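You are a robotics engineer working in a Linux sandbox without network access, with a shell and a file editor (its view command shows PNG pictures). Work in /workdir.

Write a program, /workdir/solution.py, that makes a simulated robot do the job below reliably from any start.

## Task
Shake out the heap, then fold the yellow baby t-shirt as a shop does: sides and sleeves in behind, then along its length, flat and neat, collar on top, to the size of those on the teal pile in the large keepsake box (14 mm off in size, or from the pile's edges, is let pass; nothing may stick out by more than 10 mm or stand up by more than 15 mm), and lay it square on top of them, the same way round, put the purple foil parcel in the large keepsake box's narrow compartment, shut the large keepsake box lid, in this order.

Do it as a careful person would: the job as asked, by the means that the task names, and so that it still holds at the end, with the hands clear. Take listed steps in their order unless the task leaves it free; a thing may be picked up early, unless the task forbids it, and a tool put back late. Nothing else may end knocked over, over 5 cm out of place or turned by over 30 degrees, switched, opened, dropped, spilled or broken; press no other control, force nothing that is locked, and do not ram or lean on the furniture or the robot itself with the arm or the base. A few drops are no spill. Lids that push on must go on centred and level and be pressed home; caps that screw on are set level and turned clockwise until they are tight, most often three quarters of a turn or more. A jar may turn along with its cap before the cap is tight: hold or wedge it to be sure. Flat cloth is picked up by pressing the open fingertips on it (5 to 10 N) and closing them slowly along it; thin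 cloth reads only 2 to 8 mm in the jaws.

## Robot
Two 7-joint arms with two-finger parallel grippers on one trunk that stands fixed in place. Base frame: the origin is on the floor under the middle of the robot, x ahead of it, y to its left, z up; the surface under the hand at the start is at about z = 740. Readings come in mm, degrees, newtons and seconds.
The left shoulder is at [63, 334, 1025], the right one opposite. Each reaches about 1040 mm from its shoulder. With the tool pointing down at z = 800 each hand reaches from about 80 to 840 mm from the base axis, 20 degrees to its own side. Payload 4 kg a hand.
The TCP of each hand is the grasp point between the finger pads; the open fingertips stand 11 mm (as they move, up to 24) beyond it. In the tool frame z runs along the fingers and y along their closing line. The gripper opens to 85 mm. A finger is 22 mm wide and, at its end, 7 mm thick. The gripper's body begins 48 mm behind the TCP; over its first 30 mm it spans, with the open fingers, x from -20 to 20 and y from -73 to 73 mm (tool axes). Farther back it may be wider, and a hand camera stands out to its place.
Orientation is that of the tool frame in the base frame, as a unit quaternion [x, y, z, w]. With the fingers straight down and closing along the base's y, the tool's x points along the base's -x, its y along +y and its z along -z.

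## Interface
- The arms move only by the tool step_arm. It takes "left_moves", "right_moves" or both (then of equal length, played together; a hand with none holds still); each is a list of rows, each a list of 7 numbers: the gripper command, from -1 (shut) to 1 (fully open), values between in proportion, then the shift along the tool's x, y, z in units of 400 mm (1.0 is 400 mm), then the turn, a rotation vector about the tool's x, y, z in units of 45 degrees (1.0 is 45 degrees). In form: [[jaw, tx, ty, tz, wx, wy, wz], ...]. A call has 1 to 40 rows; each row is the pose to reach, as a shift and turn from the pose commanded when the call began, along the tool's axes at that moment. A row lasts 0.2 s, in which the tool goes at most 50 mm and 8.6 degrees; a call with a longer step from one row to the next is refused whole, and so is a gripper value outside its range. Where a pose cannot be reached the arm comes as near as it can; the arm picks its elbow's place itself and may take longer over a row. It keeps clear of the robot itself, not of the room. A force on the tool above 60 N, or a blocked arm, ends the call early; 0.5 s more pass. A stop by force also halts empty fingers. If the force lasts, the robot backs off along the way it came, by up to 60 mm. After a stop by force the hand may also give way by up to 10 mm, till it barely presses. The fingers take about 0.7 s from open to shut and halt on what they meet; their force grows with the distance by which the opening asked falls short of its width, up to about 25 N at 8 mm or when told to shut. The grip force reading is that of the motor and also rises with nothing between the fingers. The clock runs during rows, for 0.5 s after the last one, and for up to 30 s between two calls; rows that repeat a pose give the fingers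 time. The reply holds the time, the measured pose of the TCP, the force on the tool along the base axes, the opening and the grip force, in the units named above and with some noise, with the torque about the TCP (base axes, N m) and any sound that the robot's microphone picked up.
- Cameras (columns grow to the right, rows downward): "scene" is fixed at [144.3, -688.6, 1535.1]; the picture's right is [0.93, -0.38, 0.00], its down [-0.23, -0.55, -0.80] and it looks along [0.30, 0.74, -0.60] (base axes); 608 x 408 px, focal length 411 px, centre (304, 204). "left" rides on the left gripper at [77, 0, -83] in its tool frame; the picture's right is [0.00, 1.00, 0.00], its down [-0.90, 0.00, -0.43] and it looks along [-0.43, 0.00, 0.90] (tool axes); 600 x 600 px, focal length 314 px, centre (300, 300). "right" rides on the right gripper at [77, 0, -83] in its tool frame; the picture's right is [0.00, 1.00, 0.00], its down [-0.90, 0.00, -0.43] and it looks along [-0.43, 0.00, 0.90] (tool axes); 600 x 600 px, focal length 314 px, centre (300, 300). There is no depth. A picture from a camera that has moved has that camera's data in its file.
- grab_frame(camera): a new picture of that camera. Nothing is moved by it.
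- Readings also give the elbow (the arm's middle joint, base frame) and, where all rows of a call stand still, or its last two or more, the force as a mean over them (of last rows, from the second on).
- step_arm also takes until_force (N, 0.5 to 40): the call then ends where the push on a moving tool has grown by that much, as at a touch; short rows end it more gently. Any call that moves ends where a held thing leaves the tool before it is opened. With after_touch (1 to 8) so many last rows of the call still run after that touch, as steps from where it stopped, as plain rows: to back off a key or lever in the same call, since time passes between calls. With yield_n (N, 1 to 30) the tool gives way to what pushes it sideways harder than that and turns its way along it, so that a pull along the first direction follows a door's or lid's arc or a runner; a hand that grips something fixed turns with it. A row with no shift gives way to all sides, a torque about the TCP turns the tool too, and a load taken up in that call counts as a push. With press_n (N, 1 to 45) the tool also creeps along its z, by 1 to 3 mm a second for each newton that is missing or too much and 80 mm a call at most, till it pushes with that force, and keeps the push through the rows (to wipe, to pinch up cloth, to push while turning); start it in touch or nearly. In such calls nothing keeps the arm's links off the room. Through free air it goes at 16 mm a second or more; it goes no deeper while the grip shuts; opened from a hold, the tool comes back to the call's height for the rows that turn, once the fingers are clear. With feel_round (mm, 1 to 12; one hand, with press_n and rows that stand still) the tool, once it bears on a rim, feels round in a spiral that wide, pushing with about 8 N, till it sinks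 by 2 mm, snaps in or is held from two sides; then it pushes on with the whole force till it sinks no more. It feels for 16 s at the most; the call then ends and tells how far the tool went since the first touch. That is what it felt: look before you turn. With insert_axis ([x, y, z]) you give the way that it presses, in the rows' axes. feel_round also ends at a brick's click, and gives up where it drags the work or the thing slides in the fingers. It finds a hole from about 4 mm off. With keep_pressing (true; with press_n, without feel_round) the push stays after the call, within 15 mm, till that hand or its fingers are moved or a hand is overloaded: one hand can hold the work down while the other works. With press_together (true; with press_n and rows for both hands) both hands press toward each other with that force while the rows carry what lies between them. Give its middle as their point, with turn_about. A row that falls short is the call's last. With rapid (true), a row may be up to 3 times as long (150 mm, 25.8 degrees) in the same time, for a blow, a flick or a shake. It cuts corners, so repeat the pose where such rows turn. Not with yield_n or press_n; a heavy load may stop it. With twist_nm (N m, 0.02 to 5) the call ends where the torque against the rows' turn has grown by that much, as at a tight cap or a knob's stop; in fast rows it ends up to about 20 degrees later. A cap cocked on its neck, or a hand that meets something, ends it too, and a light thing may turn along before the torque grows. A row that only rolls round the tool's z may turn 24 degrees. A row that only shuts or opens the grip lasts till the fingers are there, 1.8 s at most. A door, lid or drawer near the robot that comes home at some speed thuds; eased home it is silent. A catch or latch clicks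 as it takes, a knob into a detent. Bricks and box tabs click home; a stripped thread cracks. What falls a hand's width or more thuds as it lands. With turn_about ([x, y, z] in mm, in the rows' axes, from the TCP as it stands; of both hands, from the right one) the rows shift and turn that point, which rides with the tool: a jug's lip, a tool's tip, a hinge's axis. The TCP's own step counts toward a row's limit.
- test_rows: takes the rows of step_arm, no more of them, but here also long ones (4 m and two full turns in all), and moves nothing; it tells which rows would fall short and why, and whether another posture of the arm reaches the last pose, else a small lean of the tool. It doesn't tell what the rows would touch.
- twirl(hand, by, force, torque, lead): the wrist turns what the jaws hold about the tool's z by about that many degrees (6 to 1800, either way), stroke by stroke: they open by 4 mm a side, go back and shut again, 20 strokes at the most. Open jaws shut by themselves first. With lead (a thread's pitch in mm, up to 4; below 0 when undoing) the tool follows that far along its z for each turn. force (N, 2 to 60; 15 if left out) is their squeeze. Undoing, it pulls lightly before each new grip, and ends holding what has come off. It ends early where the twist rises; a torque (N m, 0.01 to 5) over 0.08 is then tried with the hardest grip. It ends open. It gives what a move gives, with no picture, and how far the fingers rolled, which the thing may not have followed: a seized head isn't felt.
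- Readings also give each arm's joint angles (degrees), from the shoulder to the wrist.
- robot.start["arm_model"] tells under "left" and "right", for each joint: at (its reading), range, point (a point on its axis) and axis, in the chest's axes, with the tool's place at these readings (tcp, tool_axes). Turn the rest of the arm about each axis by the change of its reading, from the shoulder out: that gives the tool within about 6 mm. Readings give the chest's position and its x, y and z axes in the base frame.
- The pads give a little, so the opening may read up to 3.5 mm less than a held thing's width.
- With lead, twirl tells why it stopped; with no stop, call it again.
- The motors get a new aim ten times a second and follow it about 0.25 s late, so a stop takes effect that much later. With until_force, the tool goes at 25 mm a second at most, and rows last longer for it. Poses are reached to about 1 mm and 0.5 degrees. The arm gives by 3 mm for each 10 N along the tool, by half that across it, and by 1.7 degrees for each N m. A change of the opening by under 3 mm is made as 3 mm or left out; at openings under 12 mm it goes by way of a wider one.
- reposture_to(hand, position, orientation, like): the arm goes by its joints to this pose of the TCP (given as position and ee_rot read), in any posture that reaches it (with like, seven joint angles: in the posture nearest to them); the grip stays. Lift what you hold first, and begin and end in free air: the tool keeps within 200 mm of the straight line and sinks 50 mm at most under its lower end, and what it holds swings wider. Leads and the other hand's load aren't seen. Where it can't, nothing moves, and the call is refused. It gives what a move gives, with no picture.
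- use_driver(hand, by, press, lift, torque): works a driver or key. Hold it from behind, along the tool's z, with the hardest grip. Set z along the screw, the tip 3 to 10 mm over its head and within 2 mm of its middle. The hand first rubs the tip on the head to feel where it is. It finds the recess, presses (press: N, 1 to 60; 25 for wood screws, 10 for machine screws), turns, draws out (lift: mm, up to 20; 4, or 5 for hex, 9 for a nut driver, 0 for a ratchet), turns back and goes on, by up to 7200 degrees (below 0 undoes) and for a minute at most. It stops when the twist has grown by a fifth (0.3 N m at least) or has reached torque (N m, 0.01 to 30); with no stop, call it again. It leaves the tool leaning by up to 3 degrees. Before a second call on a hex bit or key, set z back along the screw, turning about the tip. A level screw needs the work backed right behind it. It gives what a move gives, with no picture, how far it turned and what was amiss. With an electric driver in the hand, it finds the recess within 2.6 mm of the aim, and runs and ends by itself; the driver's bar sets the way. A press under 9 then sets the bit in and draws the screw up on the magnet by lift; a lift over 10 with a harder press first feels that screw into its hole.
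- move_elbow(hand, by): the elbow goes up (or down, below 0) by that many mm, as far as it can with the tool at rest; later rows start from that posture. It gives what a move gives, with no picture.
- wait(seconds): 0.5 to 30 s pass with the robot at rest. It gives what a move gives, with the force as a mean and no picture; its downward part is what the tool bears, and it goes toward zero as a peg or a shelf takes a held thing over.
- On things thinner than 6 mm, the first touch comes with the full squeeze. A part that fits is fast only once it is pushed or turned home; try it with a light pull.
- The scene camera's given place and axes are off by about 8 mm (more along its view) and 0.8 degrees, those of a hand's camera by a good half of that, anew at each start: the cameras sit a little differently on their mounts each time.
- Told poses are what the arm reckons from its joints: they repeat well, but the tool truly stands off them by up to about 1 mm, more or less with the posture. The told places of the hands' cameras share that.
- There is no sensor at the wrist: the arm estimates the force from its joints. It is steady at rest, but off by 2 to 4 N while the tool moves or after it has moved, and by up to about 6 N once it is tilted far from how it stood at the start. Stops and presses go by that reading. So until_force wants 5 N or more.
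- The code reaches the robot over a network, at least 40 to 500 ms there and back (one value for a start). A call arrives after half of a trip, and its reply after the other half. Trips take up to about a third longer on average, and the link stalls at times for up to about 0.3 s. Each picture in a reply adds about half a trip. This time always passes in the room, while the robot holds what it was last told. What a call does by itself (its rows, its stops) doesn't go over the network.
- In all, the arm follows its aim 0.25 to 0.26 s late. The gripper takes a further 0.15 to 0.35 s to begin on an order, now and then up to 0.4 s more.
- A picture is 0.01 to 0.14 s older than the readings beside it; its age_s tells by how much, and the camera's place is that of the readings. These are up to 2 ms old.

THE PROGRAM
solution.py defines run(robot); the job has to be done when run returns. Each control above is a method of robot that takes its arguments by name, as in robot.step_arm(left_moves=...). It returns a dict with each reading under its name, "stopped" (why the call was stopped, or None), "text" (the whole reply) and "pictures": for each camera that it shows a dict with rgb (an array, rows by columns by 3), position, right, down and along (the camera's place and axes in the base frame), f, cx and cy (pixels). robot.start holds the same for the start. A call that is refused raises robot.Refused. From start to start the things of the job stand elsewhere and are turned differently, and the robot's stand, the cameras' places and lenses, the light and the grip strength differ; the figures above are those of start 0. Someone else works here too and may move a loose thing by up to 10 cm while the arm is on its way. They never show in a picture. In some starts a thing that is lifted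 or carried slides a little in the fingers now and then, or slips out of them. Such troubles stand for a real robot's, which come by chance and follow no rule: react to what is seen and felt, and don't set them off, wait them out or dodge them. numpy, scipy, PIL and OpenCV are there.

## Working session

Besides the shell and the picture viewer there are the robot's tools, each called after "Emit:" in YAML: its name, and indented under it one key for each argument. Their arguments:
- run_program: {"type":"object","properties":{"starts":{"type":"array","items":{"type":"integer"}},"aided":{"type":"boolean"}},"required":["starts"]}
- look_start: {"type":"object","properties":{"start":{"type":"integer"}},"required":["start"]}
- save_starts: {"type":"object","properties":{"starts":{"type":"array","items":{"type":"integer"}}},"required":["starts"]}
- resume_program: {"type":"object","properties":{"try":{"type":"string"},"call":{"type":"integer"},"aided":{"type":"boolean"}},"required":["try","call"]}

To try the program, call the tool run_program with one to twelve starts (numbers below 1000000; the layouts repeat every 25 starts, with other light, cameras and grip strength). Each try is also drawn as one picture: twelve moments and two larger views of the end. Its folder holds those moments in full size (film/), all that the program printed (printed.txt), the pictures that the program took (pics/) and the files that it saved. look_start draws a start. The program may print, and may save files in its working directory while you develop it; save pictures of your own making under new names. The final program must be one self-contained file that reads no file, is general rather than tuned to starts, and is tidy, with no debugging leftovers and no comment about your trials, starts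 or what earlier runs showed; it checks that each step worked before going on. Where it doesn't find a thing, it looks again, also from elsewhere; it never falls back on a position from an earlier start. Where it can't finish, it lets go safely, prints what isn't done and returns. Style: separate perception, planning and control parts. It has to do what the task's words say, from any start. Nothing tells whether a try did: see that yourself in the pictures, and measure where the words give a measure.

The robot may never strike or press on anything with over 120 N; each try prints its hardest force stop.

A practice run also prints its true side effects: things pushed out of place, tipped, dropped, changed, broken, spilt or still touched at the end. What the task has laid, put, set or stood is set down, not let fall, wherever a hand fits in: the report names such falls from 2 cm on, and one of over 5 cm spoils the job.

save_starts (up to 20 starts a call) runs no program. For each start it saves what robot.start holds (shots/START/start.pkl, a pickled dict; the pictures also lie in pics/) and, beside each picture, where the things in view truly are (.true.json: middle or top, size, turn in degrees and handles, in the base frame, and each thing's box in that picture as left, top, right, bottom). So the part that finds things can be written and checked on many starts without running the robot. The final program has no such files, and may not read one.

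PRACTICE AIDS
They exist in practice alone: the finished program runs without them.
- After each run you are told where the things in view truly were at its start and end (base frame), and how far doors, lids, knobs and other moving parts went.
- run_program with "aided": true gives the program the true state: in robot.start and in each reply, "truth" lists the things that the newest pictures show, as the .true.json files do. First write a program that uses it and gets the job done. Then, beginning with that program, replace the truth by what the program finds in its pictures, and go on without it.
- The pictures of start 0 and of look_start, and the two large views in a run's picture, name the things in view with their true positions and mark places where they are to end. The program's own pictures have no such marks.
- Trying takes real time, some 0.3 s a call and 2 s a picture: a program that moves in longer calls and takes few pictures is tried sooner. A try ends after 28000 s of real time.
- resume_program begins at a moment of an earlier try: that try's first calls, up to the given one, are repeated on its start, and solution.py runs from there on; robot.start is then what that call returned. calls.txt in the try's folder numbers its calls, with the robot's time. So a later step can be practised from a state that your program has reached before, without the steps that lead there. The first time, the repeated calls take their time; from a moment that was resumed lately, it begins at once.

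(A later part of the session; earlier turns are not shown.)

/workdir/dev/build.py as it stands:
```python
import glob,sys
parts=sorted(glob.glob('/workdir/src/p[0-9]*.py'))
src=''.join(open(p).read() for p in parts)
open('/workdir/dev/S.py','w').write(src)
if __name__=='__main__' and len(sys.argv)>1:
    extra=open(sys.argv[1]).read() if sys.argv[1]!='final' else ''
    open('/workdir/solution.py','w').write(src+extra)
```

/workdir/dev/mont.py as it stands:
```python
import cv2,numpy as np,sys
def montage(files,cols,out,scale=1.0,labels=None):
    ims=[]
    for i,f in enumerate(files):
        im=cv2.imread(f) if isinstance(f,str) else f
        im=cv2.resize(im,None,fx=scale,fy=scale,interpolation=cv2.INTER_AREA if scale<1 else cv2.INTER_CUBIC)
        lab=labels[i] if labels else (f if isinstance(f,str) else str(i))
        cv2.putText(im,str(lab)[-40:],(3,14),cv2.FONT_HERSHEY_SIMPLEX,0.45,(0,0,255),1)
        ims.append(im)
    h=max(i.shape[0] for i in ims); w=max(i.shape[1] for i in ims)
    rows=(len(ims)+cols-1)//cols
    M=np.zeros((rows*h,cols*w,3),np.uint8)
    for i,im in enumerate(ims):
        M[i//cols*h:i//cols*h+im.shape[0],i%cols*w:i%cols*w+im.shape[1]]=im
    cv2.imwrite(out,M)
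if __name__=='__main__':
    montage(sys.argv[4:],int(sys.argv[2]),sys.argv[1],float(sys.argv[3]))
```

```bash
cd /workdir; cat dev/v3.py; diff -r dev/src_038 src; tail -n 5 solution.py
```

```text
FOLDING_ROUNDS = 1
SPREADING_MOVES = 12
Job.take_shirt_back = lambda self: None
_wrap(None, 'spread_cuffs', lambda r, *a: r and _r(r))
_wrap(None, 'held_shirt_frame', lambda r, p, pile, held: (r and (_r(pile.local(r.origin)[:2]), _r(wrap(r.yaw - pile.yaw))), 'held', _r(pile.local(held))))
_wrap(Job, 'smooth_collar', lambda r, *a: 'done')
_old_lg = Job.let_go
def _lg(self, opening):
    log('   # let_go', repr(sys.exc_info()[1])[:120], where()[:3]); return _old_lg(self, opening)
Job.let_go = _lg
def variant(job): return ['survey', 'stack_shirt', 'stow_parcel', 'shut_lid']

class TimeUp(BaseException): pass
_op = Hands.play
def _play(self, *a, **k):
    if time.time() - self.robot.t0 > 1850.: raise TimeUp
    return _op(self, *a, **k)
Hands.play = _play
def provoke_flip(job):
    H = job.hands; at = pose((376.8, 76.9, 860.), -4.1); at[4:] = 16.1, -20.7
    H.travel({'right': job.planner.parking('right', at, [at])}, 85.)
    ax = tool_axes(at)
    H.reading = H.robot.reposture_to(hand='left', position=(at[:3] - TIP * ax[:, 2]).tolist(), orientation=Rotation.from_matrix(ax).as_quat().tolist(), like=[42., 22., 14., 138., 130., -20., -160.])
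    H.pose['left'] = at; H.opening['left'] = 85.
    job.inspect('left', job.lane.at(230., 0.), 500., .14 * heading(job.lane.yaw) - UP, job.lane.yaw); log('   # flip passed')
Job.provoke_flip = provoke_flip
if START >= 4900:
    def variant(job): return ['survey', 'provoke_flip', 'stack_shirt', 'stow_parcel', 'shut_lid']
else:
    _olh = Job.lay_by_hem; _once = []
    def _lh(self, hem, width):
        if _once: return _olh(self, hem, width)
        _once.append(1)
        held = self.take_edge(hem.at(9., np.array([1., -1.]) * (width / 2 - 16.)))
        self.carry_cloth(self.planner.abreast(self.lane, 90., [(100., 160.), (110., 340.), (70., 150.), (90., 50.)], held), (0., 0., 0., 12., 14., 14.))
        self.hands.release(HANDS, 40.)
        raise Setback('provoked')
    Job.lay_by_hem = _lh
_orun = run
def run(robot):
    try: _orun(robot)
    except TimeUp: print('time cap')
diff -r dev/src_038/p1_see.py src/p1_see.py
237c237
<     return moved(shift, box) if fit.fun < -.3 else None
---
>     return moved(shift, box) if fit.fun < -.27 else None
580a581
>     A camera that looks in flatly from the left is trusted with its own half only, whose edge the box's wall hides.
583c584,586
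<     patch = morph(np.any([chart.mask(p, shirt_against_wood(p)) for p in pictures], 0), cv2.MORPH_OPEN, 2)
---
>     flat_views = [aside > above for _, aside, above in pile.local([p.place for p in pictures])]
>     halves = [chart.mask(p, shirt_against_wood(p)) & ~(flat & (chart.v < 0)) for p, flat in zip(pictures, flat_views)]
>     patch = morph(np.any(halves, 0), cv2.MORPH_OPEN, 2)
587a591,592
>     if any(flat_views):
>         sides[0] = max(sides[0], PILE_SIZE[1] - sides[1])
diff -r dev/src_038/p3_move.py src/p3_move.py
99a100,103
>     def in_free_air(self, hand, height):
>         room, tip = self.planner.room, self.pose[hand][:3]
>         return self.opening[hand] > 0 and tip[2] > room.table + height and room.distance(tip) > 150.
> 
101c105,116
<         """Go to the goals by a free way."""
---
>         """Go to the goals; an arm whose posture leaves it short of them is unwound, higher up, and goes on."""
>         try:
>             self.take_free_way(goals, opening)
>         except Setback:
>             stuck = [hand for hand in goals if length((self.pose[hand] - goals[hand])[:3]) > 15. and self.in_free_air(hand, 140.)]
>             if self.reading['stopped'] or not stuck:
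>                 raise
>             for hand in stuck:
>                 self.reposture(hand, shifted(self.pose[hand], max(self.planner.room.table + 380. - self.pose[hand][2], 0.) * UP))
>             self.take_free_way(goals, opening)
> 
>     def take_free_way(self, goals, opening):
116d130
<         room = self.planner.room
119a134
>             astray = length(off) > 70.
121d135
<             in_free_air = self.opening[hand] > 0 and here[2] > room.table + 330. and room.distance(here[:3]) > 150.
123c137
<                 if wound_up and in_free_air:
---
>                 if self.in_free_air(hand, 330.) and (wound_up or astray and abs(joints[2]) > 60.):
125c139
<                 elif length(off) > 70. and length(here[4:]) < 70. and not wound_up:
---
>                 elif astray and length(here[4:]) < 70. and not wound_up:
191c205
<                    (24., 47., 14.), (24., 47., 30.), (24., 40., 60.), (24., 28., 90.)]
---
>                    (24., 47., 14.), (24., 47., 30.), (24., 40., 60.), (24., 18., 90.)]
diff -r dev/src_038/p4_job.py src/p4_job.py
226c226
<         way = [shifted(grip, (-20., 0., 160.))]
---
>         way = [shifted(grip, (max(300. - grip[0], -20.), 0., 160.))]
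413c413,416
<         self.hands.unpinch(heading(self.pile.yaw))
---
>         try:
>             self.hands.unpinch(heading(self.pile.yaw))
>         except Setback:
>             self.let_go(24.)
    Job.lay_by_hem = _lh
_orun = run
def run(robot):
    try: _orun(robot)
    except TimeUp: print('time cap')
```

Emit:
run_program:
  starts: [4914,4939,4916,4924,4814,4839,4864,4816,4818,4824]
  aided: true

```text
start 4914: the program ran to its end; ended at 258 s after 93 calls; force stops 0; side effects: baby tee is still touched; picture: runs/040_start4914/film.png
truly, at the start (base frame, mm): yellow baby t-shirt middle [399.0, -679.0, 772.0], its own corners (two of the hem, then the upper outer ends) [[378.0, -616.0, 742.0], [382.0, -658.0, 742.0], [332.0, -744.0, 745.0], [498.0, -666.0, 741.0]], the middle of its top edge [424.0, -767.0, 749.0], 24% lying open; purple foil parcel middle [423.0, 278.0, 758.0], turned 43.0 degrees; large keepsake box's narrow compartment top [416.0, -444.0, 782.0], turned -74.0 degrees; large keepsake box lid middle [538.0, -304.0, 942.0], turned to 102.0 degrees (shut 0.0, open 102.0); large keepsake box middle [388.0, -347.0, 782.0], turned -74.0 degrees; folded teal t-shirt middle [376.0, -317.0, 774.0], turned -74.0 degrees; folded teal t-shirt middle [381.0, -311.0, 754.0], turned -74.0 degrees
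truly, at the end (base frame, mm): yellow baby t-shirt middle [411.0, 46.0, 746.0], its own corners (two of the hem, then the upper outer ends) [[579.0, 64.0, 753.0], [573.0, 31.0, 755.0], [358.0, 61.0, 755.0], [338.0, 207.0, 745.0]], the middle of its top edge [251.0, 17.0, 743.0], 66% lying open; purple foil parcel middle [423.0, 278.0, 758.0], turned 43.0 degrees; large keepsake box's narrow compartment top [416.0, -444.0, 782.0], turned -74.0 degrees; large keepsake box lid middle [538.0, -304.0, 942.0], turned to 102.0 degrees (shut 0.0, open 102.0); folded teal t-shirt middle [376.0, -317.0, 774.0], turned -74.0 degrees; large keepsake box middle [388.0, -347.0, 782.0], turned -74.0 degrees; folded teal t-shirt middle [381.0, -311.0, 754.0], turned -74.0 degrees
truly, parts that move: large keepsake box lid turns from 0 (shut) to 102 (open) degrees: 102 at the start, 102 to 102 on the way, 102 at the end
time cap

start 4939: the program ran to its end; ended at 265 s after 95 calls; force stops 0; side effects: baby tee is still touched; picture: runs/040_start4939/film.png
truly, at the start (base frame, mm): yellow baby t-shirt middle [399.0, -679.0, 772.0], its own corners (two of the hem, then the upper outer ends) [[377.0, -616.0, 742.0], [382.0, -659.0, 742.0], [332.0, -744.0, 745.0], [498.0, -666.0, 741.0]], the middle of its top edge [424.0, -767.0, 749.0], 24% lying open; purple foil parcel middle [423.0, 278.0, 758.0], turned 43.0 degrees; large keepsake box's narrow compartment top [415.0, -444.0, 782.0], turned -74.0 degrees; large keepsake box lid middle [538.0, -304.0, 942.0], turned to 102.0 degrees (shut 0.0, open 102.0); large keepsake box middle [387.0, -347.0, 782.0], turned -74.0 degrees; folded teal t-shirt middle [376.0, -317.0, 774.0], turned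 -74.0 degrees; folded teal t-shirt middle [380.0, -311.0, 754.0], turned -74.0 degrees
truly, at the end (base frame, mm): yellow baby t-shirt middle [401.0, 25.0, 748.0], its own corners (two of the hem, then the upper outer ends) [[566.0, 63.0, 750.0], [563.0, 39.0, 752.0], [350.0, 43.0, 755.0], [325.0, 11.0, 760.0]], the middle of its top edge [240.0, -3.0, 742.0], 53% lying open; purple foil parcel middle [423.0, 278.0, 758.0], turned 43.0 degrees; large keepsake box's narrow compartment top [415.0, -444.0, 782.0], turned -74.0 degrees; large keepsake box lid middle [538.0, -304.0, 942.0], turned to 102.0 degrees (shut 0.0, open 102.0); folded teal t-shirt middle [380.0, -311.0, 754.0], turned -74.0 degrees; folded teal t-shirt middle [376.0, -317.0, 774.0], turned -74.0 degrees; large keepsake box middle [387.0, -347.0, 782.0], turned -74.0 degrees
truly, parts that move: large keepsake box lid turns from 0 (shut) to 102 (open) degrees: 102 at the start, 102 to 102 on the way, 102 at the end
FAILED provoke_flip Setback('a change of posture was refused: it found no way there; nothing moved')
time cap

start 4916: the program ran to its end; ended at 259 s after 87 calls; force stops 0; side effects: baby tee is still touched; picture: runs/040_start4916/film.png
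truly, at the start (base frame, mm): yellow baby t-shirt middle [347.0, -197.0, 772.0], its own corners (two of the hem, then the upper outer ends) [[297.0, -154.0, 742.0], [322.0, -188.0, 742.0], [322.0, -287.0, 745.0], [425.0, -136.0, 741.0]], the middle of its top edge [413.0, -261.0, 749.0], 25% lying open; purple foil parcel middle [375.0, 814.0, 758.0], turned -73.0 degrees; large keepsake box's narrow compartment top [435.0, 44.0, 782.0], turned -88.0 degrees; large keepsake box lid middle [588.0, 151.0, 942.0], turned to 102.0 degrees (shut 0.0, open 102.0)
truly, at the end (base frame, mm): yellow baby t-shirt middle [398.0, 153.0, 1070.0], its own corners (two of the hem, then the upper outer ends) [[336.0, 144.0, 888.0], [356.0, 162.0, 986.0], [364.0, 124.0, 1218.0], [449.0, 169.0, 938.0]], the middle of its top edge [439.0, 196.0, 1146.0], 14% lying open; purple foil parcel middle [375.0, 814.0, 758.0], turned -73.0 degrees; large keepsake box's narrow compartment top [436.0, 41.0, 782.0], turned -92.0 degrees; large keepsake box lid middle [596.0, 138.0, 942.0], turned to 102.0 degrees (shut 0.0, open 102.0); folded teal t-shirt middle [437.0, 175.0, 774.0], turned -91.0 degrees; large keepsake box middle [439.0, 143.0, 782.0], turned -92.0 degrees
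truly, parts that move: large keepsake box lid turns from 0 (shut) to 102 (open) degrees: 102 at the start, 102 to 102 on the way, 102 at the end
time cap

start 4924: the program ran to its end; ended at 268 s after 98 calls; force stops 0; side effects: none; picture: runs/040_start4924/film.png
truly, at the start (base frame, mm): yellow baby t-shirt middle [495.0, -427.0, 772.0], its own corners (two of the hem, then the upper outer ends) [[461.0, -370.0, 742.0], [474.0, -410.0, 742.0], [443.0, -504.0, 745.0], [589.0, -393.0, 741.0]], the middle of its top edge [538.0, -508.0, 749.0], 24% lying open; purple foil parcel middle [445.0, 520.0, 758.0], turned 162.0 degrees; large keepsake box's narrow compartment top [519.0, -205.0, 782.0], turned -85.0 degrees; large keepsake box lid middle [666.0, -91.0, 942.0], turned to 102.0 degrees (shut 0.0, open 102.0)
truly, at the end (base frame, mm): yellow baby t-shirt middle [455.0, 258.0, 747.0], its own corners (two of the hem, then the upper outer ends) [[613.0, 277.0, 751.0], [615.0, 254.0, 755.0], [415.0, 283.0, 752.0], [404.0, 220.0, 759.0]], the middle of its top edge [293.0, 258.0, 742.0], 54% lying open; purple foil parcel middle [445.0, 520.0, 758.0], turned 162.0 degrees; large keepsake box's narrow compartment top [519.0, -205.0, 782.0], turned -85.0 degrees; large keepsake box lid middle [666.0, -91.0, 942.0], turned to 102.0 degrees (shut 0.0, open 102.0); folded teal t-shirt middle [505.0, -72.0, 774.0], turned -85.0 degrees; folded teal t-shirt middle [511.0, -69.0, 754.0], turned -86.0 degrees; large keepsake box middle [510.0, -104.0, 782.0], turned -85.0 degrees
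truly, parts that move: large keepsake box lid turns from 0 (shut) to 102 (open) degrees: 102 at the start, 102 to 102 on the way, 102 at the end
time cap

start 4814: the program ran to its end; ended at 248 s after 82 calls; force stops 0; side effects: baby tee is still touched; picture: runs/040_start4814/film.png
truly, at the start (base frame, mm): yellow baby t-shirt middle [399.0, -679.0, 772.0], its own corners (two of the hem, then the upper outer ends) [[378.0, -616.0, 742.0], [382.0, -658.0, 742.0], [332.0, -744.0, 745.0], [498.0, -666.0, 741.0]], the middle of its top edge [424.0, -767.0, 749.0], 24% lying open; purple foil parcel middle [423.0, 278.0, 758.0], turned 43.0 degrees; large keepsake box's narrow compartment top [416.0, -444.0, 782.0], turned -74.0 degrees; large keepsake box lid middle [538.0, -304.0, 942.0], turned to 102.0 degrees (shut 0.0, open 102.0); large keepsake box middle [388.0, -347.0, 782.0], turned -74.0 degrees; folded teal t-shirt middle [376.0, -317.0, 774.0], turned -74.0 degrees
truly, at the end (base frame, mm): yellow baby t-shirt middle [446.0, -11.0, 746.0], its own corners (two of the hem, then the upper outer ends) [[331.0, -151.0, 753.0], [302.0, 87.0, 748.0], [471.0, 191.0, 755.0], [497.0, -127.0, 760.0]], the middle of its top edge [451.0, -18.0, 746.0], 66% lying open; purple foil parcel middle [423.0, 278.0, 758.0], turned 43.0 degrees; large keepsake box's narrow compartment top [416.0, -444.0, 782.0], turned -74.0 degrees; large keepsake box lid middle [538.0, -304.0, 942.0], turned to 102.0 degrees (shut 0.0, open 102.0); folded teal t-shirt middle [381.0, -311.0, 754.0], turned -74.0 degrees; folded teal t-shirt middle [376.0, -317.0, 774.0], turned -74.0 degrees; large keepsake box middle [388.0, -347.0, 782.0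], turned -74.0 degrees
truly, parts that move: large keepsake box lid turns from 0 (shut) to 102 (open) degrees: 102 at the start, 102 to 102 on the way, 102 at the end
time cap

start 4839: the program ran to its end; ended at 200 s after 77 calls; force stops 0; side effects: baby tee is still touched; picture: runs/040_start4839/film.png
truly, at the start (base frame, mm): yellow baby t-shirt middle [399.0, -679.0, 772.0], its own corners (two of the hem, then the upper outer ends) [[377.0, -616.0, 742.0], [382.0, -659.0, 742.0], [332.0, -744.0, 745.0], [498.0, -666.0, 741.0]], the middle of its top edge [424.0, -767.0, 749.0], 24% lying open; purple foil parcel middle [423.0, 278.0, 758.0], turned 43.0 degrees; large keepsake box's narrow compartment top [415.0, -444.0, 782.0], turned -74.0 degrees; large keepsake box lid middle [538.0, -304.0, 942.0], turned to 102.0 degrees (shut 0.0, open 102.0); large keepsake box middle [387.0, -347.0, 782.0], turned -74.0 degrees; folded teal t-shirt middle [376.0, -317.0, 774.0], turned -74.0 degrees
truly, at the end (base frame, mm): yellow baby t-shirt middle [483.0, 25.0, 758.0], its own corners (two of the hem, then the upper outer ends) [[452.0, 59.0, 743.0], [532.0, -103.0, 754.0], [413.0, -136.0, 748.0], [488.0, 210.0, 754.0]], the middle of its top edge [414.0, 82.0, 747.0], 38% lying open; purple foil parcel middle [423.0, 278.0, 758.0], turned 43.0 degrees; large keepsake box's narrow compartment top [415.0, -444.0, 782.0], turned -74.0 degrees; large keepsake box lid middle [538.0, -304.0, 942.0], turned to 102.0 degrees (shut 0.0, open 102.0); folded teal t-shirt middle [380.0, -311.0, 754.0], turned -74.0 degrees; folded teal t-shirt middle [376.0, -317.0, 774.0], turned -74.0 degrees; large keepsake box middle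 [387.0, -347.0, 782.0], turned -74.0 degrees; blue printed napkin middle [441.0, 602.0, 756.0], its own corners [[343.0, 528.0, 741.0], [345.0, 621.0, 741.0], [508.0, 611.0, 740.0], [462.0, 522.0, 753.0]], 26% lying open
truly, parts that move: large keepsake box lid turns from 0 (shut) to 102 (open) degrees: 102 at the start, 102 to 102 on the way, 102 at the end
time cap

start 4864: the program ran to its end; ended at 212 s after 75 calls; force stops 0; side effects: baby tee is still touched; picture: runs/040_start4864/film.png
truly, at the start (base frame, mm): yellow baby t-shirt middle [399.0, -679.0, 772.0], its own corners (two of the hem, then the upper outer ends) [[378.0, -616.0, 742.0], [382.0, -658.0, 742.0], [332.0, -744.0, 745.0], [498.0, -666.0, 741.0]], the middle of its top edge [424.0, -767.0, 749.0], 24% lying open; purple foil parcel middle [423.0, 278.0, 758.0], turned 43.0 degrees; large keepsake box's narrow compartment top [416.0, -444.0, 782.0], turned -74.0 degrees; large keepsake box lid middle [538.0, -304.0, 942.0], turned to 102.0 degrees (shut 0.0, open 102.0)
truly, at the end (base frame, mm): yellow baby t-shirt middle [464.0, 31.0, 752.0], its own corners (two of the hem, then the upper outer ends) [[324.0, -103.0, 746.0], [310.0, 147.0, 749.0], [479.0, 245.0, 777.0], [529.0, -127.0, 754.0]], the middle of its top edge [558.0, 42.0, 758.0], 68% lying open; purple foil parcel middle [423.0, 278.0, 758.0], turned 43.0 degrees; large keepsake box's narrow compartment top [416.0, -444.0, 782.0], turned -74.0 degrees; large keepsake box lid middle [538.0, -304.0, 942.0], turned to 102.0 degrees (shut 0.0, open 102.0); folded teal t-shirt middle [381.0, -311.0, 754.0], turned -74.0 degrees; folded teal t-shirt middle [376.0, -317.0,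 774.0], turned -74.0 degrees; large keepsake box middle [388.0, -347.0, 782.0], turned -74.0 degrees; blue printed napkin middle [440.0, 602.0, 756.0], its own corners [[343.0, 528.0, 741.0], [345.0, 621.0, 741.0], [508.0, 611.0, 740.0], [462.0, 522.0, 753.0]], 26% lying open
truly, parts that move: large keepsake box lid turns from 0 (shut) to 102 (open) degrees: 102 at the start, 102 to 102 on the way, 102 at the end
time cap

start 4816: the program ran to its end; ended at 216 s after 76 calls; force stops 0; side effects: baby tee is still touched; picture: runs/040_start4816/film.png
truly, at the start (base frame, mm): yellow baby t-shirt middle [347.0, -197.0, 772.0], its own corners (two of the hem, then the upper outer ends) [[297.0, -154.0, 742.0], [322.0, -188.0, 742.0], [322.0, -287.0, 745.0], [425.0, -136.0, 741.0]], the middle of its top edge [413.0, -260.0, 749.0], 25% lying open; purple foil parcel middle [375.0, 815.0, 758.0], turned -73.0 degrees; large keepsake box's narrow compartment top [435.0, 45.0, 782.0], turned -88.0 degrees; large keepsake box lid middle [588.0, 151.0, 942.0], turned to 102.0 degrees (shut 0.0, open 102.0); large keepsake box middle [432.0, 146.0, 782.0], turned -88.0 degrees; folded teal t-shirt middle [428.0, 178.0, 774.0], turned -88.0 degrees
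truly, at the end (base frame, mm): yellow baby t-shirt middle [295.0, 550.0, 1114.0], its own corners (two of the hem, then the upper outer ends) [[318.0, 676.0, 1213.0], [260.0, 545.0, 1003.0], [292.0, 367.0, 1147.0], [289.0, 714.0, 1172.0]], the middle of its top edge [311.0, 547.0, 1066.0], 26% lying open; purple foil parcel middle [375.0, 815.0, 758.0], turned -73.0 degrees; large keepsake box's narrow compartment top [435.0, 45.0, 782.0], turned -88.0 degrees; large keepsake box lid middle [588.0, 151.0, 942.0], turned to 102.0 degrees (shut 0.0, open 102.0)
truly, parts that move: large keepsake box lid turns from 0 (shut) to 102 (open) degrees: 102 at the start, 102 to 102 on the way, 102 at the end
time cap

start 4818: the program ran to its end; ended at 217 s after 86 calls; force stops 0; side effects: baby tee is still touched; picture: runs/040_start4818/film.png
truly, at the start (base frame, mm): yellow baby t-shirt middle [500.0, -493.0, 772.0], its own corners (two of the hem, then the upper outer ends) [[459.0, -440.0, 742.0], [477.0, -479.0, 742.0], [459.0, -576.0, 745.0], [589.0, -447.0, 741.0]], the middle of its top edge [553.0, -567.0, 749.0], 24% lying open; purple foil parcel middle [430.0, 560.0, 758.0], turned -156.0 degrees; large keepsake box's narrow compartment top [466.0, -255.0, 782.0], turned -102.0 degrees; large keepsake box lid middle [640.0, -187.0, 942.0], turned to 102.0 degrees (shut 0.0, open 102.0); folded teal t-shirt middle [490.0, -124.0, 774.0], turned -101.0 degrees
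truly, at the end (base frame, mm): yellow baby t-shirt middle [422.0, 131.0, 1039.0], its own corners (two of the hem, then the upper outer ends) [[356.0, 159.0, 1004.0], [474.0, 93.0, 867.0], [406.0, 125.0, 870.0], [421.0, 154.0, 1245.0]], the middle of its top edge [475.0, 176.0, 1062.0], 14% lying open; purple foil parcel middle [430.0, 560.0, 758.0], turned -156.0 degrees; large keepsake box's narrow compartment top [466.0, -255.0, 782.0], turned -102.0 degrees; large keepsake box lid middle [640.0, -187.0, 942.0], turned to 102.0 degrees (shut 0.0, open 102.0); folded teal t-shirt middle [490.0, -124.0, 774.0], turned -101.0 degrees; folded teal t-shirt middle [493.0, -133.0, 754.0], turned -102.0 degrees; large keepsake box middle [486.0, -155.0, 782.0], turned -102.0 degrees
truly, parts that move: large keepsake box lid turns from 0 (shut) to 102 (open) degrees: 102 at the start, 102 to 102 on the way, 102 at the end
time cap

start 4824: the program ran to its end; ended at 195 s after 78 calls; force stops 0; side effects: baby tee is still touched; picture: runs/040_start4824/film.png
truly, at the start (base frame, mm): yellow baby t-shirt middle [495.0, -427.0, 772.0], its own corners (two of the hem, then the upper outer ends) [[461.0, -370.0, 742.0], [475.0, -410.0, 742.0], [443.0, -504.0, 745.0], [589.0, -393.0, 741.0]], the middle of its top edge [538.0, -508.0, 749.0], 24% lying open; purple foil parcel middle [445.0, 520.0, 758.0], turned 162.0 degrees; large keepsake box's narrow compartment top [519.0, -205.0, 782.0], turned -85.0 degrees; large keepsake box lid middle [666.0, -90.0, 942.0], turned to 102.0 degrees (shut 0.0, open 102.0); folded teal t-shirt middle [505.0, -72.0, 774.0], turned -85.0 degrees
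truly, at the end (base frame, mm): yellow baby t-shirt middle [505.0, 236.0, 749.0], its own corners (two of the hem, then the upper outer ends) [[345.0, 122.0, 750.0], [350.0, 364.0, 751.0], [569.0, 440.0, 752.0], [550.0, 126.0, 749.0]], the middle of its top edge [601.0, 229.0, 767.0], 73% lying open; purple foil parcel middle [445.0, 520.0, 758.0], turned 162.0 degrees; large keepsake box's narrow compartment top [519.0, -205.0, 782.0], turned -85.0 degrees; large keepsake box lid middle [666.0, -90.0, 942.0], turned to 102.0 degrees (shut 0.0, open 102.0); folded teal t-shirt middle [511.0, -69.0, 754.0], turned -86.0 degrees; folded teal t-shirt middle [505.0, -72.0, 774.0], turned -85.0 degrees; large keepsake box middle [510.0, -104.0, 782.0], turned -85.0 degrees; blue printed napkin middle [490.0, 852.0, 756.0], its own corners [[393.0, 778.0, 741.0], [395.0, 871.0, 741.0], [558.0, 861.0, 740.0], [512.0, 772.0, 753.0]], 26% lying open
truly, parts that move: large keepsake box lid turns from 0 (shut) to 102 (open) degrees: 102 at the start, 102 to 102 on the way, 102 at the end
time cap
```

```bash
cd /workdir; python3 dev/build.py final; python3 -m py_compile solution.py; wc -l solution.py; grep -H "STOP\|SETBACK\|!!\|REFUSED\|flip passed" runs/040_*/log.txt | cut -c1-220
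```

```text
2102 solution.py
runs/040_start4814/log.txt:22 [57|98] feel_table<survey step 14 l[387.6  28.2 739.9   8.1  -0.2   0.1] F[0.1 1.3 1.4] w0.0 el34 q[ 36  42  -9 106  11  33 -60] g30.7 STOP stopped in row 9 (left hand): the force on the too
runs/040_start4814/log.txt:SETBACK Setback('provoked') ['spread_shirt', '_lh']
runs/040_start4816/log.txt:22 [55|110] feel_table<survey step 14 l[396.4 535.8 739.9   0.   -0.1  -0.2] F[ 1.  -0.4  1.9] w0.0 el13 q[-27  38   6 116  -9  26  40] g18.7 STOP stopped in row 9 (left hand): the force on the
runs/040_start4816/log.txt:SETBACK Setback('provoked') ['spread_shirt', '_lh']
runs/040_start4818/log.txt:22 [54|107] feel_table<survey step 14 l[440.9 270.8 739.9   0.2  -0.1  -0.2] F[-1. -1.  2.] w0.0 el9 q[ 12  37   4 118  -6  25  -2] g23.2 STOP stopped in row 9 (left hand): the force on the too
runs/040_start4818/log.txt:SETBACK Setback('provoked') ['spread_shirt', '_lh']
runs/040_start4818/log.txt:SETBACK Setback('there is no free way for the hands') ['spread_shirt', 'new', 'lay_by_ends', 'shake_and_lay', 'carry_cloth', 'carry']
runs/040_start4824/log.txt:22 [47|99] feel_table<survey step 14 l[444.1 256.6 739.3   0.   -0.1  -0.2] F[-0.3  0.5  1.2] w0.0 el10 q[  9  38  -2 117   2  25 -12] g32.8 STOP stopped in row 10 (left hand): the force on the
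runs/040_start4824/log.txt:SETBACK Setback('provoked') ['spread_shirt', '_lh']
runs/040_start4839/log.txt:22 [48|101] feel_table<survey step 14 l[391.2  23.2 739.7   8.   -0.    0.3] F[ 1.1  0.4 -0.4] w0.0 el34 q[ 37  43  -9 105  11  34 -61] g26.5 STOP stopped in row 10 (left hand): the force on th
runs/040_start4839/log.txt:SETBACK Setback('provoked') ['spread_shirt', '_lh']
runs/040_start4864/log.txt:22 [55|108] feel_table<survey step 14 l[385.1  26.4 739.4   7.8  -0.    0.1] F[-2.2 -0.4  3.8] w0.0 el26 q[ 38  42  -7 106   8  32 -58] g22.1 STOP stopped in row 9 (left hand): the force on the
runs/040_start4864/log.txt:SETBACK Setback('provoked') ['spread_shirt', '_lh']
runs/040_start4914/log.txt:22 [51|93] feel_table<survey step 14 l[393.8  31.5 740.1   7.8   0.1   0.2] F[0.1 0.2 1.8] w0.0 el24 q[ 38  42  -6 106   8  33 -57] g30.7 STOP stopped in row 9 (left hand): the force on the too
runs/040_start4914/log.txt:28 [76|139] send<inspect step 6 l[ 363.4   29.3 1106.     7.     8.6   -1.2] F[ 0.5  0.2 -0.9] w85.2 el353 q[  92   56  128   82  123 -118 -175] g0.0 r[ 399.7 -333.3 1159.7  -20.1    7.9   -0. 
runs/040_start4914/log.txt:   # flip passed
runs/040_start4916/log.txt:22 [55|105] feel_table<survey step 14 l[391.3 524.8 739.9  -8.1   0.   -0. ] F[0.9 0.7 1.5] w0.0 el6 q[-28  37   4 118  -5  25  44] g26.4 STOP stopped in row 10 (left hand): the force on the to
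runs/040_start4916/log.txt:   # flip passed
runs/040_start4916/log.txt:SETBACK Setback('there is no free way for the hands') ['spread_shirt', 'new', 'lay_by_hem', 'lay_by_edge', 'shake_and_lay', 'carry_cloth', 'carry']
runs/040_start4916/log.txt:SETBACK Setback('the cloth lies out of reach') ['spread_shirt', 'new', 'lay_by_ends', 'take_end', 'decide']
runs/040_start4924/log.txt:22 [45|94] feel_table<survey step 14 l[437.8 264.1 739.7   0.2   0.1   0. ] F[0.9 1.  0.8] w0.0 el9 q[  9  37  -2 119   3  24 -12] g22.0 STOP stopped in row 10 (left hand): the force on the too
runs/040_start4924/log.txt:29 REFUSED reposture_to ['send', 'inspect'] it found no way there; nothing moved
runs/040_start4924/log.txt:   # flip passed
runs/040_start4924/log.txt:30 REFUSED reposture_to ['send', 'inspect', 'shirt_outline', 'spread_shirt', 'stack_shirt'] it found no way there; nothing moved
runs/040_start4924/log.txt:31 REFUSED reposture_to ['send', 'inspect', 'shirt_outline', 'spread_shirt', 'stack_shirt'] it found no way there; nothing moved
runs/040_start4939/log.txt:22 [46|90] feel_table<survey step 14 l[389.5  24.4 739.8   0.    0.1   0. ] F[-1.9 -0.9  2.2] w0.0 el46 q[ 34  43 -12 105  16  33 -57] g24.5 STOP stopped in row 9 (left hand): the force on the 
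runs/040_start4939/log.txt:28 [70|128] send<inspect step 6 l[ 357.1   30.7 1107.4    7.4    8.5   -1.2] F[-1.6 -0.3 -1.5] w85.1 el356 q[  93   56  128   82  124 -118 -176] g0.0 r[ 399.9 -331.6 1159.7  -20.1    8.    -0. 
runs/040_start4939/log.txt:29 REFUSED reposture_to ['send', 'inspect'] it found no way there; nothing moved
runs/040_start4939/log.txt:    job.inspect('left', job.lane.at(230., 0.), 500., .14 * heading(job.lane.yaw) - UP, job.lane.yaw); log('   # flip passed')
runs/040_start4939/log.txt:30 [73|134]  step 2 l[ 357.7   31.6 1111.6    6.8    8.5   -1.3] F[-1.2 -0.8 -1.3] w60.5 el352 q[  93   55  128   82  124 -118 -175] g0.2 r[ 399.2 -331.7 1189.6  -20.1    8.    -0. ] F[-1.1  1.
```

```bash
cd /workdir; for s in 4914 4916 4924; do echo == $s; grep -n -B14 "flip passed" runs/040_start$s/log.txt | cut -c1-230; done
```

```text
== 4914
19-19 [46|86] inspect<survey PIC left
20-20 [48|88] feel_table<survey step 3 l[393.9  31.6 794.6   7.8   0.2   0.2] F[-0.2  0.3 -0.6] w0.0 el25 q[ 37  36  -7 104   7  41 -56] g30.5 
21-21 [48|89] feel_table<survey step 1 l[394.6  30.9 759.4   7.8   0.1   0.2] F[-0.3 -0.2 -0.5] w0.0 el25 q[ 37  40  -6 105   8  36 -56] g30.6 
22-22 [51|93] feel_table<survey step 14 l[393.8  31.5 740.1   7.8   0.1   0.2] F[0.1 0.2 1.8] w0.0 el24 q[ 38  42  -6 106   8  33 -57] g30.7 STOP stopped in row 9 (left hand): the force on the tool changed by as much as was asked;
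23-23 [52|95] feel_table<survey step 2 l[394.1  31.5 794.4   8.3  -0.2  -0.2] F[ 0.7 -0.1 -1.3] w0.0 el25 q[ 36  36  -7 104   6  41 -55] g31.0 
24-24 [56|104] send<inspect<box_view step 9 l[ 400.   231.9 1159.1   20.2    7.6   -0.3] F[ 0.3  0.4 -0.3] w85.2 el1 q[ 18   0   1  82   2  91 -38] g0.0 r[ 338.9 -347.4 1106.6   15.9    8.2   -0. ] F[2.6 1.8 0.4] w85.2 el13 q[-12 
25-25 [56|109] inspect<box_view<measure_box PIC right
26-   # measure_box done
27-26 [62|120]  step 5 r[ 399.5 -283.6 1159.4  -20.1    7.9   -0. ] F[ 1.8 -0.6  0.8] w85.2 el4 q[-10  -2 -18  83   1  90 -28] g0.1 
28-27 [70|130]  repo 0 l[376.6  76.6 859.7  -4.1  16.1 -20.7] F[2.8 1.  0.2] w85.2 el10 q[  38   15    8  135  115  -13 -144] g0.0 
29-28 [76|139] send<inspect step 6 l[ 363.4   29.3 1106.     7.     8.6   -1.2] F[ 0.5  0.2 -0.9] w85.2 el353 q[  92   56  128   82  123 -118 -175] g0.0 r[ 399.7 -333.3 1159.7  -20.1    7.9   -0. ] F[2.9 1.2 0.9] w85.2 el4 q[-14  
30-29 [89|160] send<inspect repo 0 l[ 363.6   29.7 1120.3    6.8    8.7   -1.3] F[ 0.8  0.6 -0.2] w85.2 el0 q[ 50  10   1  78   5  85 -56] g0.0 
31-30 [89|163] send<inspect step 1 l[ 362.2   26.  1123.1    8.2    8.2    0. ] F[0.4 0.6 0.6] w85.2 el1 q[ 51  11   1  76   6  88 -58] g0.1 r[ 399.5 -333.4 1159.8  -20.     7.9    0. ] F[ 2.3 -1.8  0.9] w85.2 el4 q[-14  -2 -13  8
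32-31 [89|165] inspect PIC left
33:   # flip passed
== 4916
18-18 [48|93] send<inspect<survey step 10 l[379.4 516.4 933.5   0.2   8.1   0.1] F[-1.4  1.9  0.8] w85.3 el4 q[-29   9   6 115  -7  49  39] g0.1 r[ 399.8 -229.9 1159.7  -20.1    7.9   -0.1] F[0.7 0.8 0. ] w85.3 el1 q[ 11   0  -7  
19-19 [48|95] inspect<survey PIC left
20-20 [51|99] feel_table<survey step 3 l[390.8 524.5 795.2  -8.1   0.   -0. ] F[1.9 1.5 1.4] w0.0 el9 q[-27  30   5 116  -4  34  43] g26.4 
21-21 [52|101] feel_table<survey step 1 l[391.5 524.5 760.   -8.1  -0.1  -0.1] F[ 1.2 -0.6  1.3] w0.0 el8 q[-28  34   4 118  -5  28  44] g26.5 
22-22 [55|105] feel_table<survey step 14 l[391.3 524.8 739.9  -8.1   0.   -0. ] F[0.9 0.7 1.5] w0.0 el6 q[-28  37   4 118  -5  25  44] g26.4 STOP stopped in row 10 (left hand): the force on the tool changed by as much as was asked
23-23 [56|107] feel_table<survey step 2 l[391.2 523.9 794.9  -8.1   0.1  -0. ] F[0.6 0.6 1.1] w0.0 el8 q[-27  30   5 117  -4  34  43] g26.8 
24-24 [60|113] send<inspect<box_view step 8 l[ 399.8  503.3 1159.6   20.     7.8    0.1] F[-0.3  2.   0.2] w85.3 el3 q[-22   4  10  78  -5  92  11] g0.0 r[ 363.4  142.7 1107.6   -0.2    7.9   -0.1] F[-0.7  0.6  1.6] w85.3 el39 q[ 
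25-25 [60|115] inspect<box_view<measure_box PIC right
26-   # measure_box done
27-26 [68|125]  step 9 r[ 399.9 -282.4 1159.2  -20.1    7.9   -0. ] F[1.5 0.3 1. ] w85.3 el1 q[  7  -2  -2  84   1  90 -29] g0.0 
28-27 [77|138]  repo 0 l[376.8  77.2 860.2  -3.9  16.5 -20.6] F[-0.4  2.1 -0.1] w85.3 el10 q[  38   14    8  136  114  -12 -144] g0.1 
29-28 [81|143] send<inspect step 12 l[ 308.9  533.2 1111.4   -0.2   15.9   -0. ] F[-1.8  0.3  1.3] w85.3 el36 q[ -22  -10   24  100  172  -78 -132] g0.0 r[ 399.6 -229.8 1159.7  -20.1    7.9   -0. ] F[0.9 0.8 0.6] w85.3 el1 q[ 12  
30-29 [94|157] send<inspect repo 0 l[ 308.8  533.6 1111.2    0.    16.2   -0.1] F[ 2.7  0.4 -0.2] w85.3 el5 q[-51  -8   2 100 -13  78  54] g0.1 
31-30 [94|160] inspect PIC left
32:   # flip passed
== 4924
18-18 [40|84] send<inspect<survey step 6 l[426.7 264.6 933.5   0.1   8.    0.1] F[1.6 0.3 0.1] w85.1 el5 q[  9   9  -3 115   3  48 -14] g0.1 r[ 399.9 -229.9 1160.   -19.9    8.1   -0. ] F[1.6 0.2 1.1] w85.1 el4 q[  9   0 -10  82  
19-19 [40|85] inspect<survey PIC left
20-20 [42|88] feel_table<survey step 3 l[438.  264.3 795.2   0.2   0.2   0. ] F[1.  0.5 0.2] w0.0 el10 q[  8  30  -2 117   2  34 -12] g22.0 
21-21 [43|89] feel_table<survey step 1 l[438.  264.2 760.5   0.2   0.1   0.1] F[ 1.4  1.5 -0.1] w0.0 el11 q[  8  34  -2 118   2  28 -12] g22.3 
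22-22 [45|94] feel_table<survey step 14 l[437.8 264.1 739.7   0.2   0.1   0. ] F[0.9 1.  0.8] w0.0 el9 q[  9  37  -2 119   3  24 -12] g22.0 STOP stopped in row 10 (left hand): the force on the tool changed by as much as was asked;
23-23 [46|95] feel_table<survey step 2 l[438.1 263.7 795.5  -0.3   0.1  -0. ] F[ 1.1 -1.4 -1. ] w0.0 el10 q[  8  30  -2 116   2  34 -12] g22.4 
24-24 [51|104] send<inspect<box_view step 8 l[ 400.8  255.9 1160.1   19.5    7.8   -0.2] F[ 0.3 -0.5  0.2] w85.1 el1 q[ 12  -1  -1  83   2  91 -33] g0.1 r[ 427.5 -106.4 1106.8    7.9    8.3   -0. ] F[-1.5  1.4 -2.5] w85.1 el24 q[ 
25-25 [51|106] inspect<box_view<measure_box PIC right
26-   # measure_box done
27-26 [56|116]  step 4 r[ 399.4 -283.2 1159.7  -19.9    8.5    0.4] F[-0.2 -0.3  1.4] w85.1 el3 q[  3  -2  -5  84   1  90 -28] g0.0 
28-27 [64|125]  repo 0 l[377.3  76.8 860.6  -4.2  16.  -20.8] F[ 0.8 -0.9 -0.4] w85.1 el14 q[  40   15   10  135  114  -14 -143] g0.0 
29-28 [68|132] send<inspect step 7 l[ 353.6  263.4 1111.3    0.    16.1    0. ] F[ 1.7 -0.5 -0.9] w85.1 el269 q[ 111   33  141  105  152  -87 -149] g0.0 r[ 399.7 -229.8 1159.7  -19.7    8.3    0.2] F[-1.1 -1.8 -1.4] w85.1 el4 q[  
30-29 REFUSED reposture_to ['send', 'inspect'] it found no way there; nothing moved
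31-29 [68|135] inspect PIC left
32:   # flip passed
```

```bash
cd /workdir; for s in 4916 4818; do echo == $s; grep -n -B7 -A3 "no free way" runs/040_start$s/log.txt | cut -c1-260; done; sed -n '/def carry(/,/^$/p' src/p3_move.py; sed -n '/def shake_and_lay/,/^$/p' src/p4_job.py; grep -c "no free way" runs/038_*/printed.txt runs/039_*/log.txt 2>/dev/null | grep -v ":0"
```

```text
== 4916
66-   # pile_moved False
67-   # find_hem (([347.6, 634.2, 739.9], -31.6, 252.3), 'area', np.int64(56019), 'print', np.int64(1249))
68-57 [174|1131] take_cloth<take_edge<lay_by_edge step 19 l[ 413.4  723.3  800.6 -111.3   -0.3   -0. ] F[ 0.2 -0.4  1.1] w38.3 el77 q[-62  46 -23  86  21  53 143] g0.1 r[297.7 535.9 800.4  88.4   1.1  39.9] F[-1.   1.2  1.9] w38.3 el14 q[ 73  70   9  40 -33  3
69-58 [175|1134] take_cloth<take_edge<lay_by_edge move 0 l[ 413.1  722.9  800.5 -111.8   -0.3   -0. ] F[1.4 1.5 0. ] w38.3 el50 q[-57  44 -15  86  13  52 150] g0.0 
70-59 [185|1284] take_cloth<take_edge<lay_by_edge step 13 l[ 413.1  723.   744.4 -111.8    0.1   -0.2] F[ 0.  -0.7  1. ] w4.3 el51 q[-56  49 -14  88  15  44 148] g5.9 r[296.4 534.9 750.3  88.6   1.   40. ] F[-1.2  0.3  1.6] w2.9 el9 q[ 72  74   6  41 -33  30  
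71-60 [190|1355] carry_cloth<shake_and_lay<lay_by_edge step 13 l[ 338.2  643.6 1130.4  -80.    -0.1    0.1] F[-1.3  0.4 -1.2] w4.3 el14 q[-54  15  -8  69   2  96 127] g5.6 r[ 337.6  423.1 1129.8  120.1  -18.2   47.4] F[-1.2  0.6  1.7] w2.9 el27 q[ 50  50 -16  
72-61 [193|1414] shake_and_lay<lay_by_edge<lay_by_hem step 8 l[ 287.9  643.4 1130.   -80.    -0.1    0.1] F[-0.4  1.   0.5] w4.3 el9 q[-58  10  -5  75   1  94 133] g5.3 r[ 287.   423.  1129.2  120.1  -18.2   47.6] F[-1.  -0.6  0.9] w2.9 el33 q[ 52  44 -16  44 
73:   # lay_by_hem raised there is no free way for the hands
74:SETBACK Setback('there is no free way for the hands') ['spread_shirt', 'new', 'lay_by_hem', 'lay_by_edge', 'shake_and_lay', 'carry_cloth', 'carry']
75-62 [195|1431] put_down_cloth<_put<spread_shirt wait 0 l[ 288.2  643.4 1129.7  -80.    -0.1    0.1] F[-0.3  0.9  0.6] w4.3 el9 q[-58  10  -5  75   1  94 133] g5.2 r[ 287.4  423.1 1129.5  119.9  -18.1   47.5] F[-1.2 -0.3  0.9] w2.9 el32 q[ 52  44 -15  44 -31 
76-63 [197|1447] put_down_cloth<_put<spread_shirt step 1 r[ 287.4  423.1 1129.6  119.9  -18.1   47.5] F[-1.2 -0.7  1.2] w40.0 el32 q[ 52  44 -15  44 -31  60  68] g0.0 
77-64 [202|1494] put_down_cloth<_put<spread_shirt step 24 r[ 399.8 -230.3 1160.4  -20.     7.8   -0.1] F[-0.5  1.2  0.7] w40.0 el1 q[ 35   0  16  82   3  91 -38] g0.0 
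78-65 [205|1513] put_down_cloth<_put<spread_shirt step 8 l[ 332.5  532.7 1179.7  -45.1   19.9   -0.2] F[ 0.2  3.6 -1.6] w4.1 el3 q[-58  -7  -4  88 -16  87  97] g5.1 
79-66 [208|1547] put_down_cloth<_put<spread_shirt step 8 l[ 283.   533.4 1179.9  -45.1   20.2   -0. ] F[ 0.   1.3 -0.7] w4.1 el2 q[-65 -11  -2  91 -18  91 107] g4.8 
80-67 [212|1598] put_down_cloth<_put<spread_shirt step 16 l[552.6 532.9 754.6 -45.3  20.   -0.1] F[-1.5  1.4  0.1] w4.3 el32 q[-34  42  -8 110 -20  12  93] g4.8 
81:   # let_go Setback('there is no free way for the hands') ['_lg', 'put_down_cloth', '_put']
82-68 [214|1610] let_go<_lg<put_down_cloth wait 0 l[552.5 533.1 755.  -45.3  20.1  -0.2] F[-1.6  1.5  0.2] w4.3 el32 q[-34  42  -8 110 -20  12  93] g5.0 r[ 399.5 -230.  1160.4  -20.     7.8   -0.1] F[1.2 0.8 1.1] w40.0 el1 q[ 35   0  16  82   3  91 -38] g0.1 
83-69 [217|1635] let_go<_lg<put_down_cloth step 5 l[532.3 532.9 811.6 -45.3  20.1  -0.2] F[-1.4  1.3 -0.6] w40.3 el23 q[-34  33  -7 111 -19  19  92] g0.0 r[ 399.5 -230.  1160.4  -20.     7.8   -0.1] F[1.2 0.9 1.3] w40.0 el1 q[ 35   0  16  82   3  91 -38] g0.1 
84-70 [219|1638] send<inspect<shirt_outline step 8 l[ 308.6  532.3 1111.     0.1   16.3    0.1] F[-0.1  1.3 -1.2] w85.3 el16 q[-40  -9  10 100 -11  78  52] g0.1 r[ 399.8 -230.2 1160.1  -20.     7.8   -0.2] F[1.5 1.6 1.7] w85.3 el1 q[ 35   0  16  82   3  91 -38
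== 4818
94-80 [204|1760] catch_low_end<lay_by_ends<spread_shirt move 0 r[ 419.4  150.  1249.7   89.9   14.4   52.9] F[ 1.7  0.1 -0.6] w3.5 el76 q[-12  14 -63  83 -18  43  53] g29.2 
95-81 [204|1763] catch_low_end<lay_by_ends<spread_shirt PIC left
96-   # hanging_tips [[-19.3, 10.1, -382.8], [45.8, -85.4, -392.6]]
97-82 [206|1773] catch_low_end<lay_by_ends<spread_shirt move 0 r[ 419.4  150.  1249.7   89.9   14.4   52.9] F[ 1.7  0.2 -0.6] w3.5 el76 q[-12  14 -63  83 -18  43  53] g28.8 
98-83 [209|1800] catch_low_end<lay_by_ends<spread_shirt step 11 l[399.8 140.1 892.5 -95.4   7.6 -91.5] F[-0.3  1.   0.9] w59.8 el383 q[-69  98 -64 120 -11  34 136] g0.0 
99-84 [215|1849] catch_low_end<lay_by_ends<spread_shirt step 1 l[400.  140.2 892.6 -95.5   7.5 -91.5] F[0.1 1.6 0.6] w4.5 el383 q[-69  98 -64 120 -11  34 136] g8.3 
100-85 [216|1858] carry_cloth<shake_and_lay<lay_by_ends move 0 r[ 419.5  150.  1249.7   89.9   14.4   52.9] F[ 0.7  0.  -1.1] w3.5 el76 q[-12  14 -63  83 -18  43  53] g28.4 
101:   # lay_by_ends raised there is no free way for the hands
102:SETBACK Setback('there is no free way for the hands') ['spread_shirt', 'new', 'lay_by_ends', 'shake_and_lay', 'carry_cloth', 'carry']
103-86 [217|1868] put_down_cloth<_put<spread_shirt wait 0 l[400.  140.2 892.6 -95.5   7.5 -91.5] F[0.2 1.2 0.8] w4.5 el383 q[-69  98 -64 120 -11  34 136] g8.1 r[ 419.5  150.  1249.7   89.9   14.4   52.9] F[ 0.8 -0.1 -1.1] w3.5 el76 q[-12  14 -63  83 -18  43  5
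    def carry(self, ways, slack=(0., 0., 0., 0., 14., 14.), pace=40.):
        self.mend_postures()
        ways, short = self.eased(ways, slack)
        if short > 16.:
            raise Setback('there is no free way for the hands')
        self.follow(ways, pace)

    def shake_and_lay(self, held, lifts, lays, opening=24., wipe=40.):
        """Raise the shirt between both hands, shake it and draw it over the table's edge onto the lane."""
        half = length(self.hands.pose['left'][:3] - self.hands.pose['right'][:3]) / 2
        self.carry_cloth(self.planner.abreast(self.lane, half, lifts, held), (0., 0., 0., 12., 14., 14.))
        self.hands.shake(HANDS, heading(self.lane.yaw))
        self.carry_cloth(self.planner.abreast(self.lane, half, lays, held), (0., 0., 0., 12., 14., 14.))
        self.shirt = self.lane.at(230., 0.)
        self.hands.release(HANDS, opening, wipe * heading(self.lane.yaw))
```

```bash
cd /workdir; cat dev/lastpics.py | head -30; for s in 4603 4604; do ls runs/038_start$s/pics | grep png | tail -12 | tr '\n' ' '; echo; done; grep -n "#" solution.py | head -60; grep -n "open(\|truth\|pickle\|print(" solution.py
```

```text
import sys,glob; sys.path.insert(0,'/workdir/dev')
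from geo import *
from mont import montage
run=sys.argv[1]; cam=sys.argv[2]; idx=[int(i) for i in sys.argv[3].split(',')]; c=[float(v) for v in sys.argv[4].split(',')]; res=float(sys.argv[5]); cols=int(sys.argv[6])
ims=[];lab=[]
for d in sorted(glob.glob(f'runs/{run}_start*'),key=lambda d:int(d.split('start')[1])):
    fs=sorted(glob.glob(d+f'/pics/*_{cam}.png'))
    for i in idx:
        try: p=loadpic(fs[i])
        except IndexError: continue
        ims.append(ortho(p,c[:2],c[2],c[3] if len(c)>3 else 744,res=res)); lab.append(d[5:]+' '+fs[i][-13:-4])
montage(ims,cols,'view/a.png',labels=lab)
147_right.png 149_left.png 150_right.png 160_right.png 162_right.png 164_right.png 166_left.png 168_left.png 175_left.png 182_right.png 184_right.png 192_right.png 
171_right.png 177_right.png 179_right.png 181_right.png 183_left.png 185_left.png 196_left.png 198_right.png 204_right.png 211_right.png 213_right.png 221_right.png 
25:BOX_HALF = np.array([120.5, 138.3])     # front to hinge, side to side
28:SLOT_OFFSET = -101.                   # middle of the narrow compartment, across the box
37:PILE_SIZE = np.array([178., 163.])    # collar to fold, side to side
42:SHIRT_THICKNESS = 20.                 # when folded
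43:HEAP_AREA = 30000.                    # the most that a heap covers
44:FOLD_AIM = -90.                       # where the folded end is to lie, from the pile's middle
45:HOLD_AIM = 34.                        # and where the hands hold the collar's end then
46:FULL_DROP = 335.                      # how far the shirt hangs down from a cuff
53:# ======================================================================================
54:# Geometry
55:# ======================================================================================
103:# ======================================================================================
104:# Perception
105:# ======================================================================================
745:# ======================================================================================
746:# Planning
747:#
748:# A hand's pose is [x, y, z, roll, lean_x, lean_y]: the tip of the shut fingers, the compass
749:# angle of the camera's side (the jaws close across it), and the lean of the fingers from
750:# straight down, as a level vector in degrees.
751:# ======================================================================================
753:TIP = 24.                                   # from the TCP to the tip of the shut fingers
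754:CAMERA = np.array([77., 0., -83. - TIP])    # from that tip, in the tool's axes
758:HOVER = 60.                                 # height from which a hand comes straight down
761:SHOULDER_BITE = 60.                         # how much of the collar's end is taken into the jaws
762:LAYERS = 6.5                                # thickness of hem and shoulder, pressed together
763:# (u, height, lean) from the pile's middle: the folded end trails over the box's rim, so that it is laid taut
766:OFF_PILE = ((14., 56., 4.), (-60., 185., 0.))     # to where the cameras see the folded end, and on over the rim
1239:# ======================================================================================
1240:# Control
1241:# ======================================================================================
1452:# ======================================================================================
1453:# The job
1454:# ======================================================================================
1459:SAFE_SHARE = .9             # of each limit, as long as there are many rounds left
1462:LAYING_PLAY = 6.            # how far a corner may seem off before the shirt is laid anew
1463:STRIP_HALF = 76.            # half the shirt's width once its sides are folded in
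1464:HEM_CREASE = 70.            # where the hands aim the sides' folds, which come out wider
1466:GRIP_HALF = 52.             # half the hands' distance in the last fold
1467:ALOFT = (145., 390.)        # (u, height) over the lane at which the shirt is shaken, and from there laid by...
1472:PARCEL_JAWS = (36., 32.3)   # a light squeeze of the parcel as it stands, or as it lies on its side
1482:    # ---- looking -----------------------------------------------------------------------
1631:    # ---- shaking out -------------------------------------------------------------------
1763:    # ---- folding -----------------------------------------------------------------------
1928:    # ---- parcel and lid ----------------------------------------------------------------
2027:    # ---- setbacks ----------------------------------------------------------------------
1618:            footprint = Footprint(pictures, found, self.bounds, self.box)
1621:                footprint = Footprint(pictures, found, self.bounds, self.box)
1917:                print(f'The shirt lies on the pile: {stack}.')
1921:                print(f"Folding anew, to mend its {', '.join(flaws)}.")
1923:                print(f'Folding anew, as {setback}.')
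2099:            print(f"Stopped, as {setback}. Not done: {'; '.join(name for name, _ in steps[done:])}.")
2102:            print(f"Not done well enough: {name} ({', '.join(flaws)}).")
```

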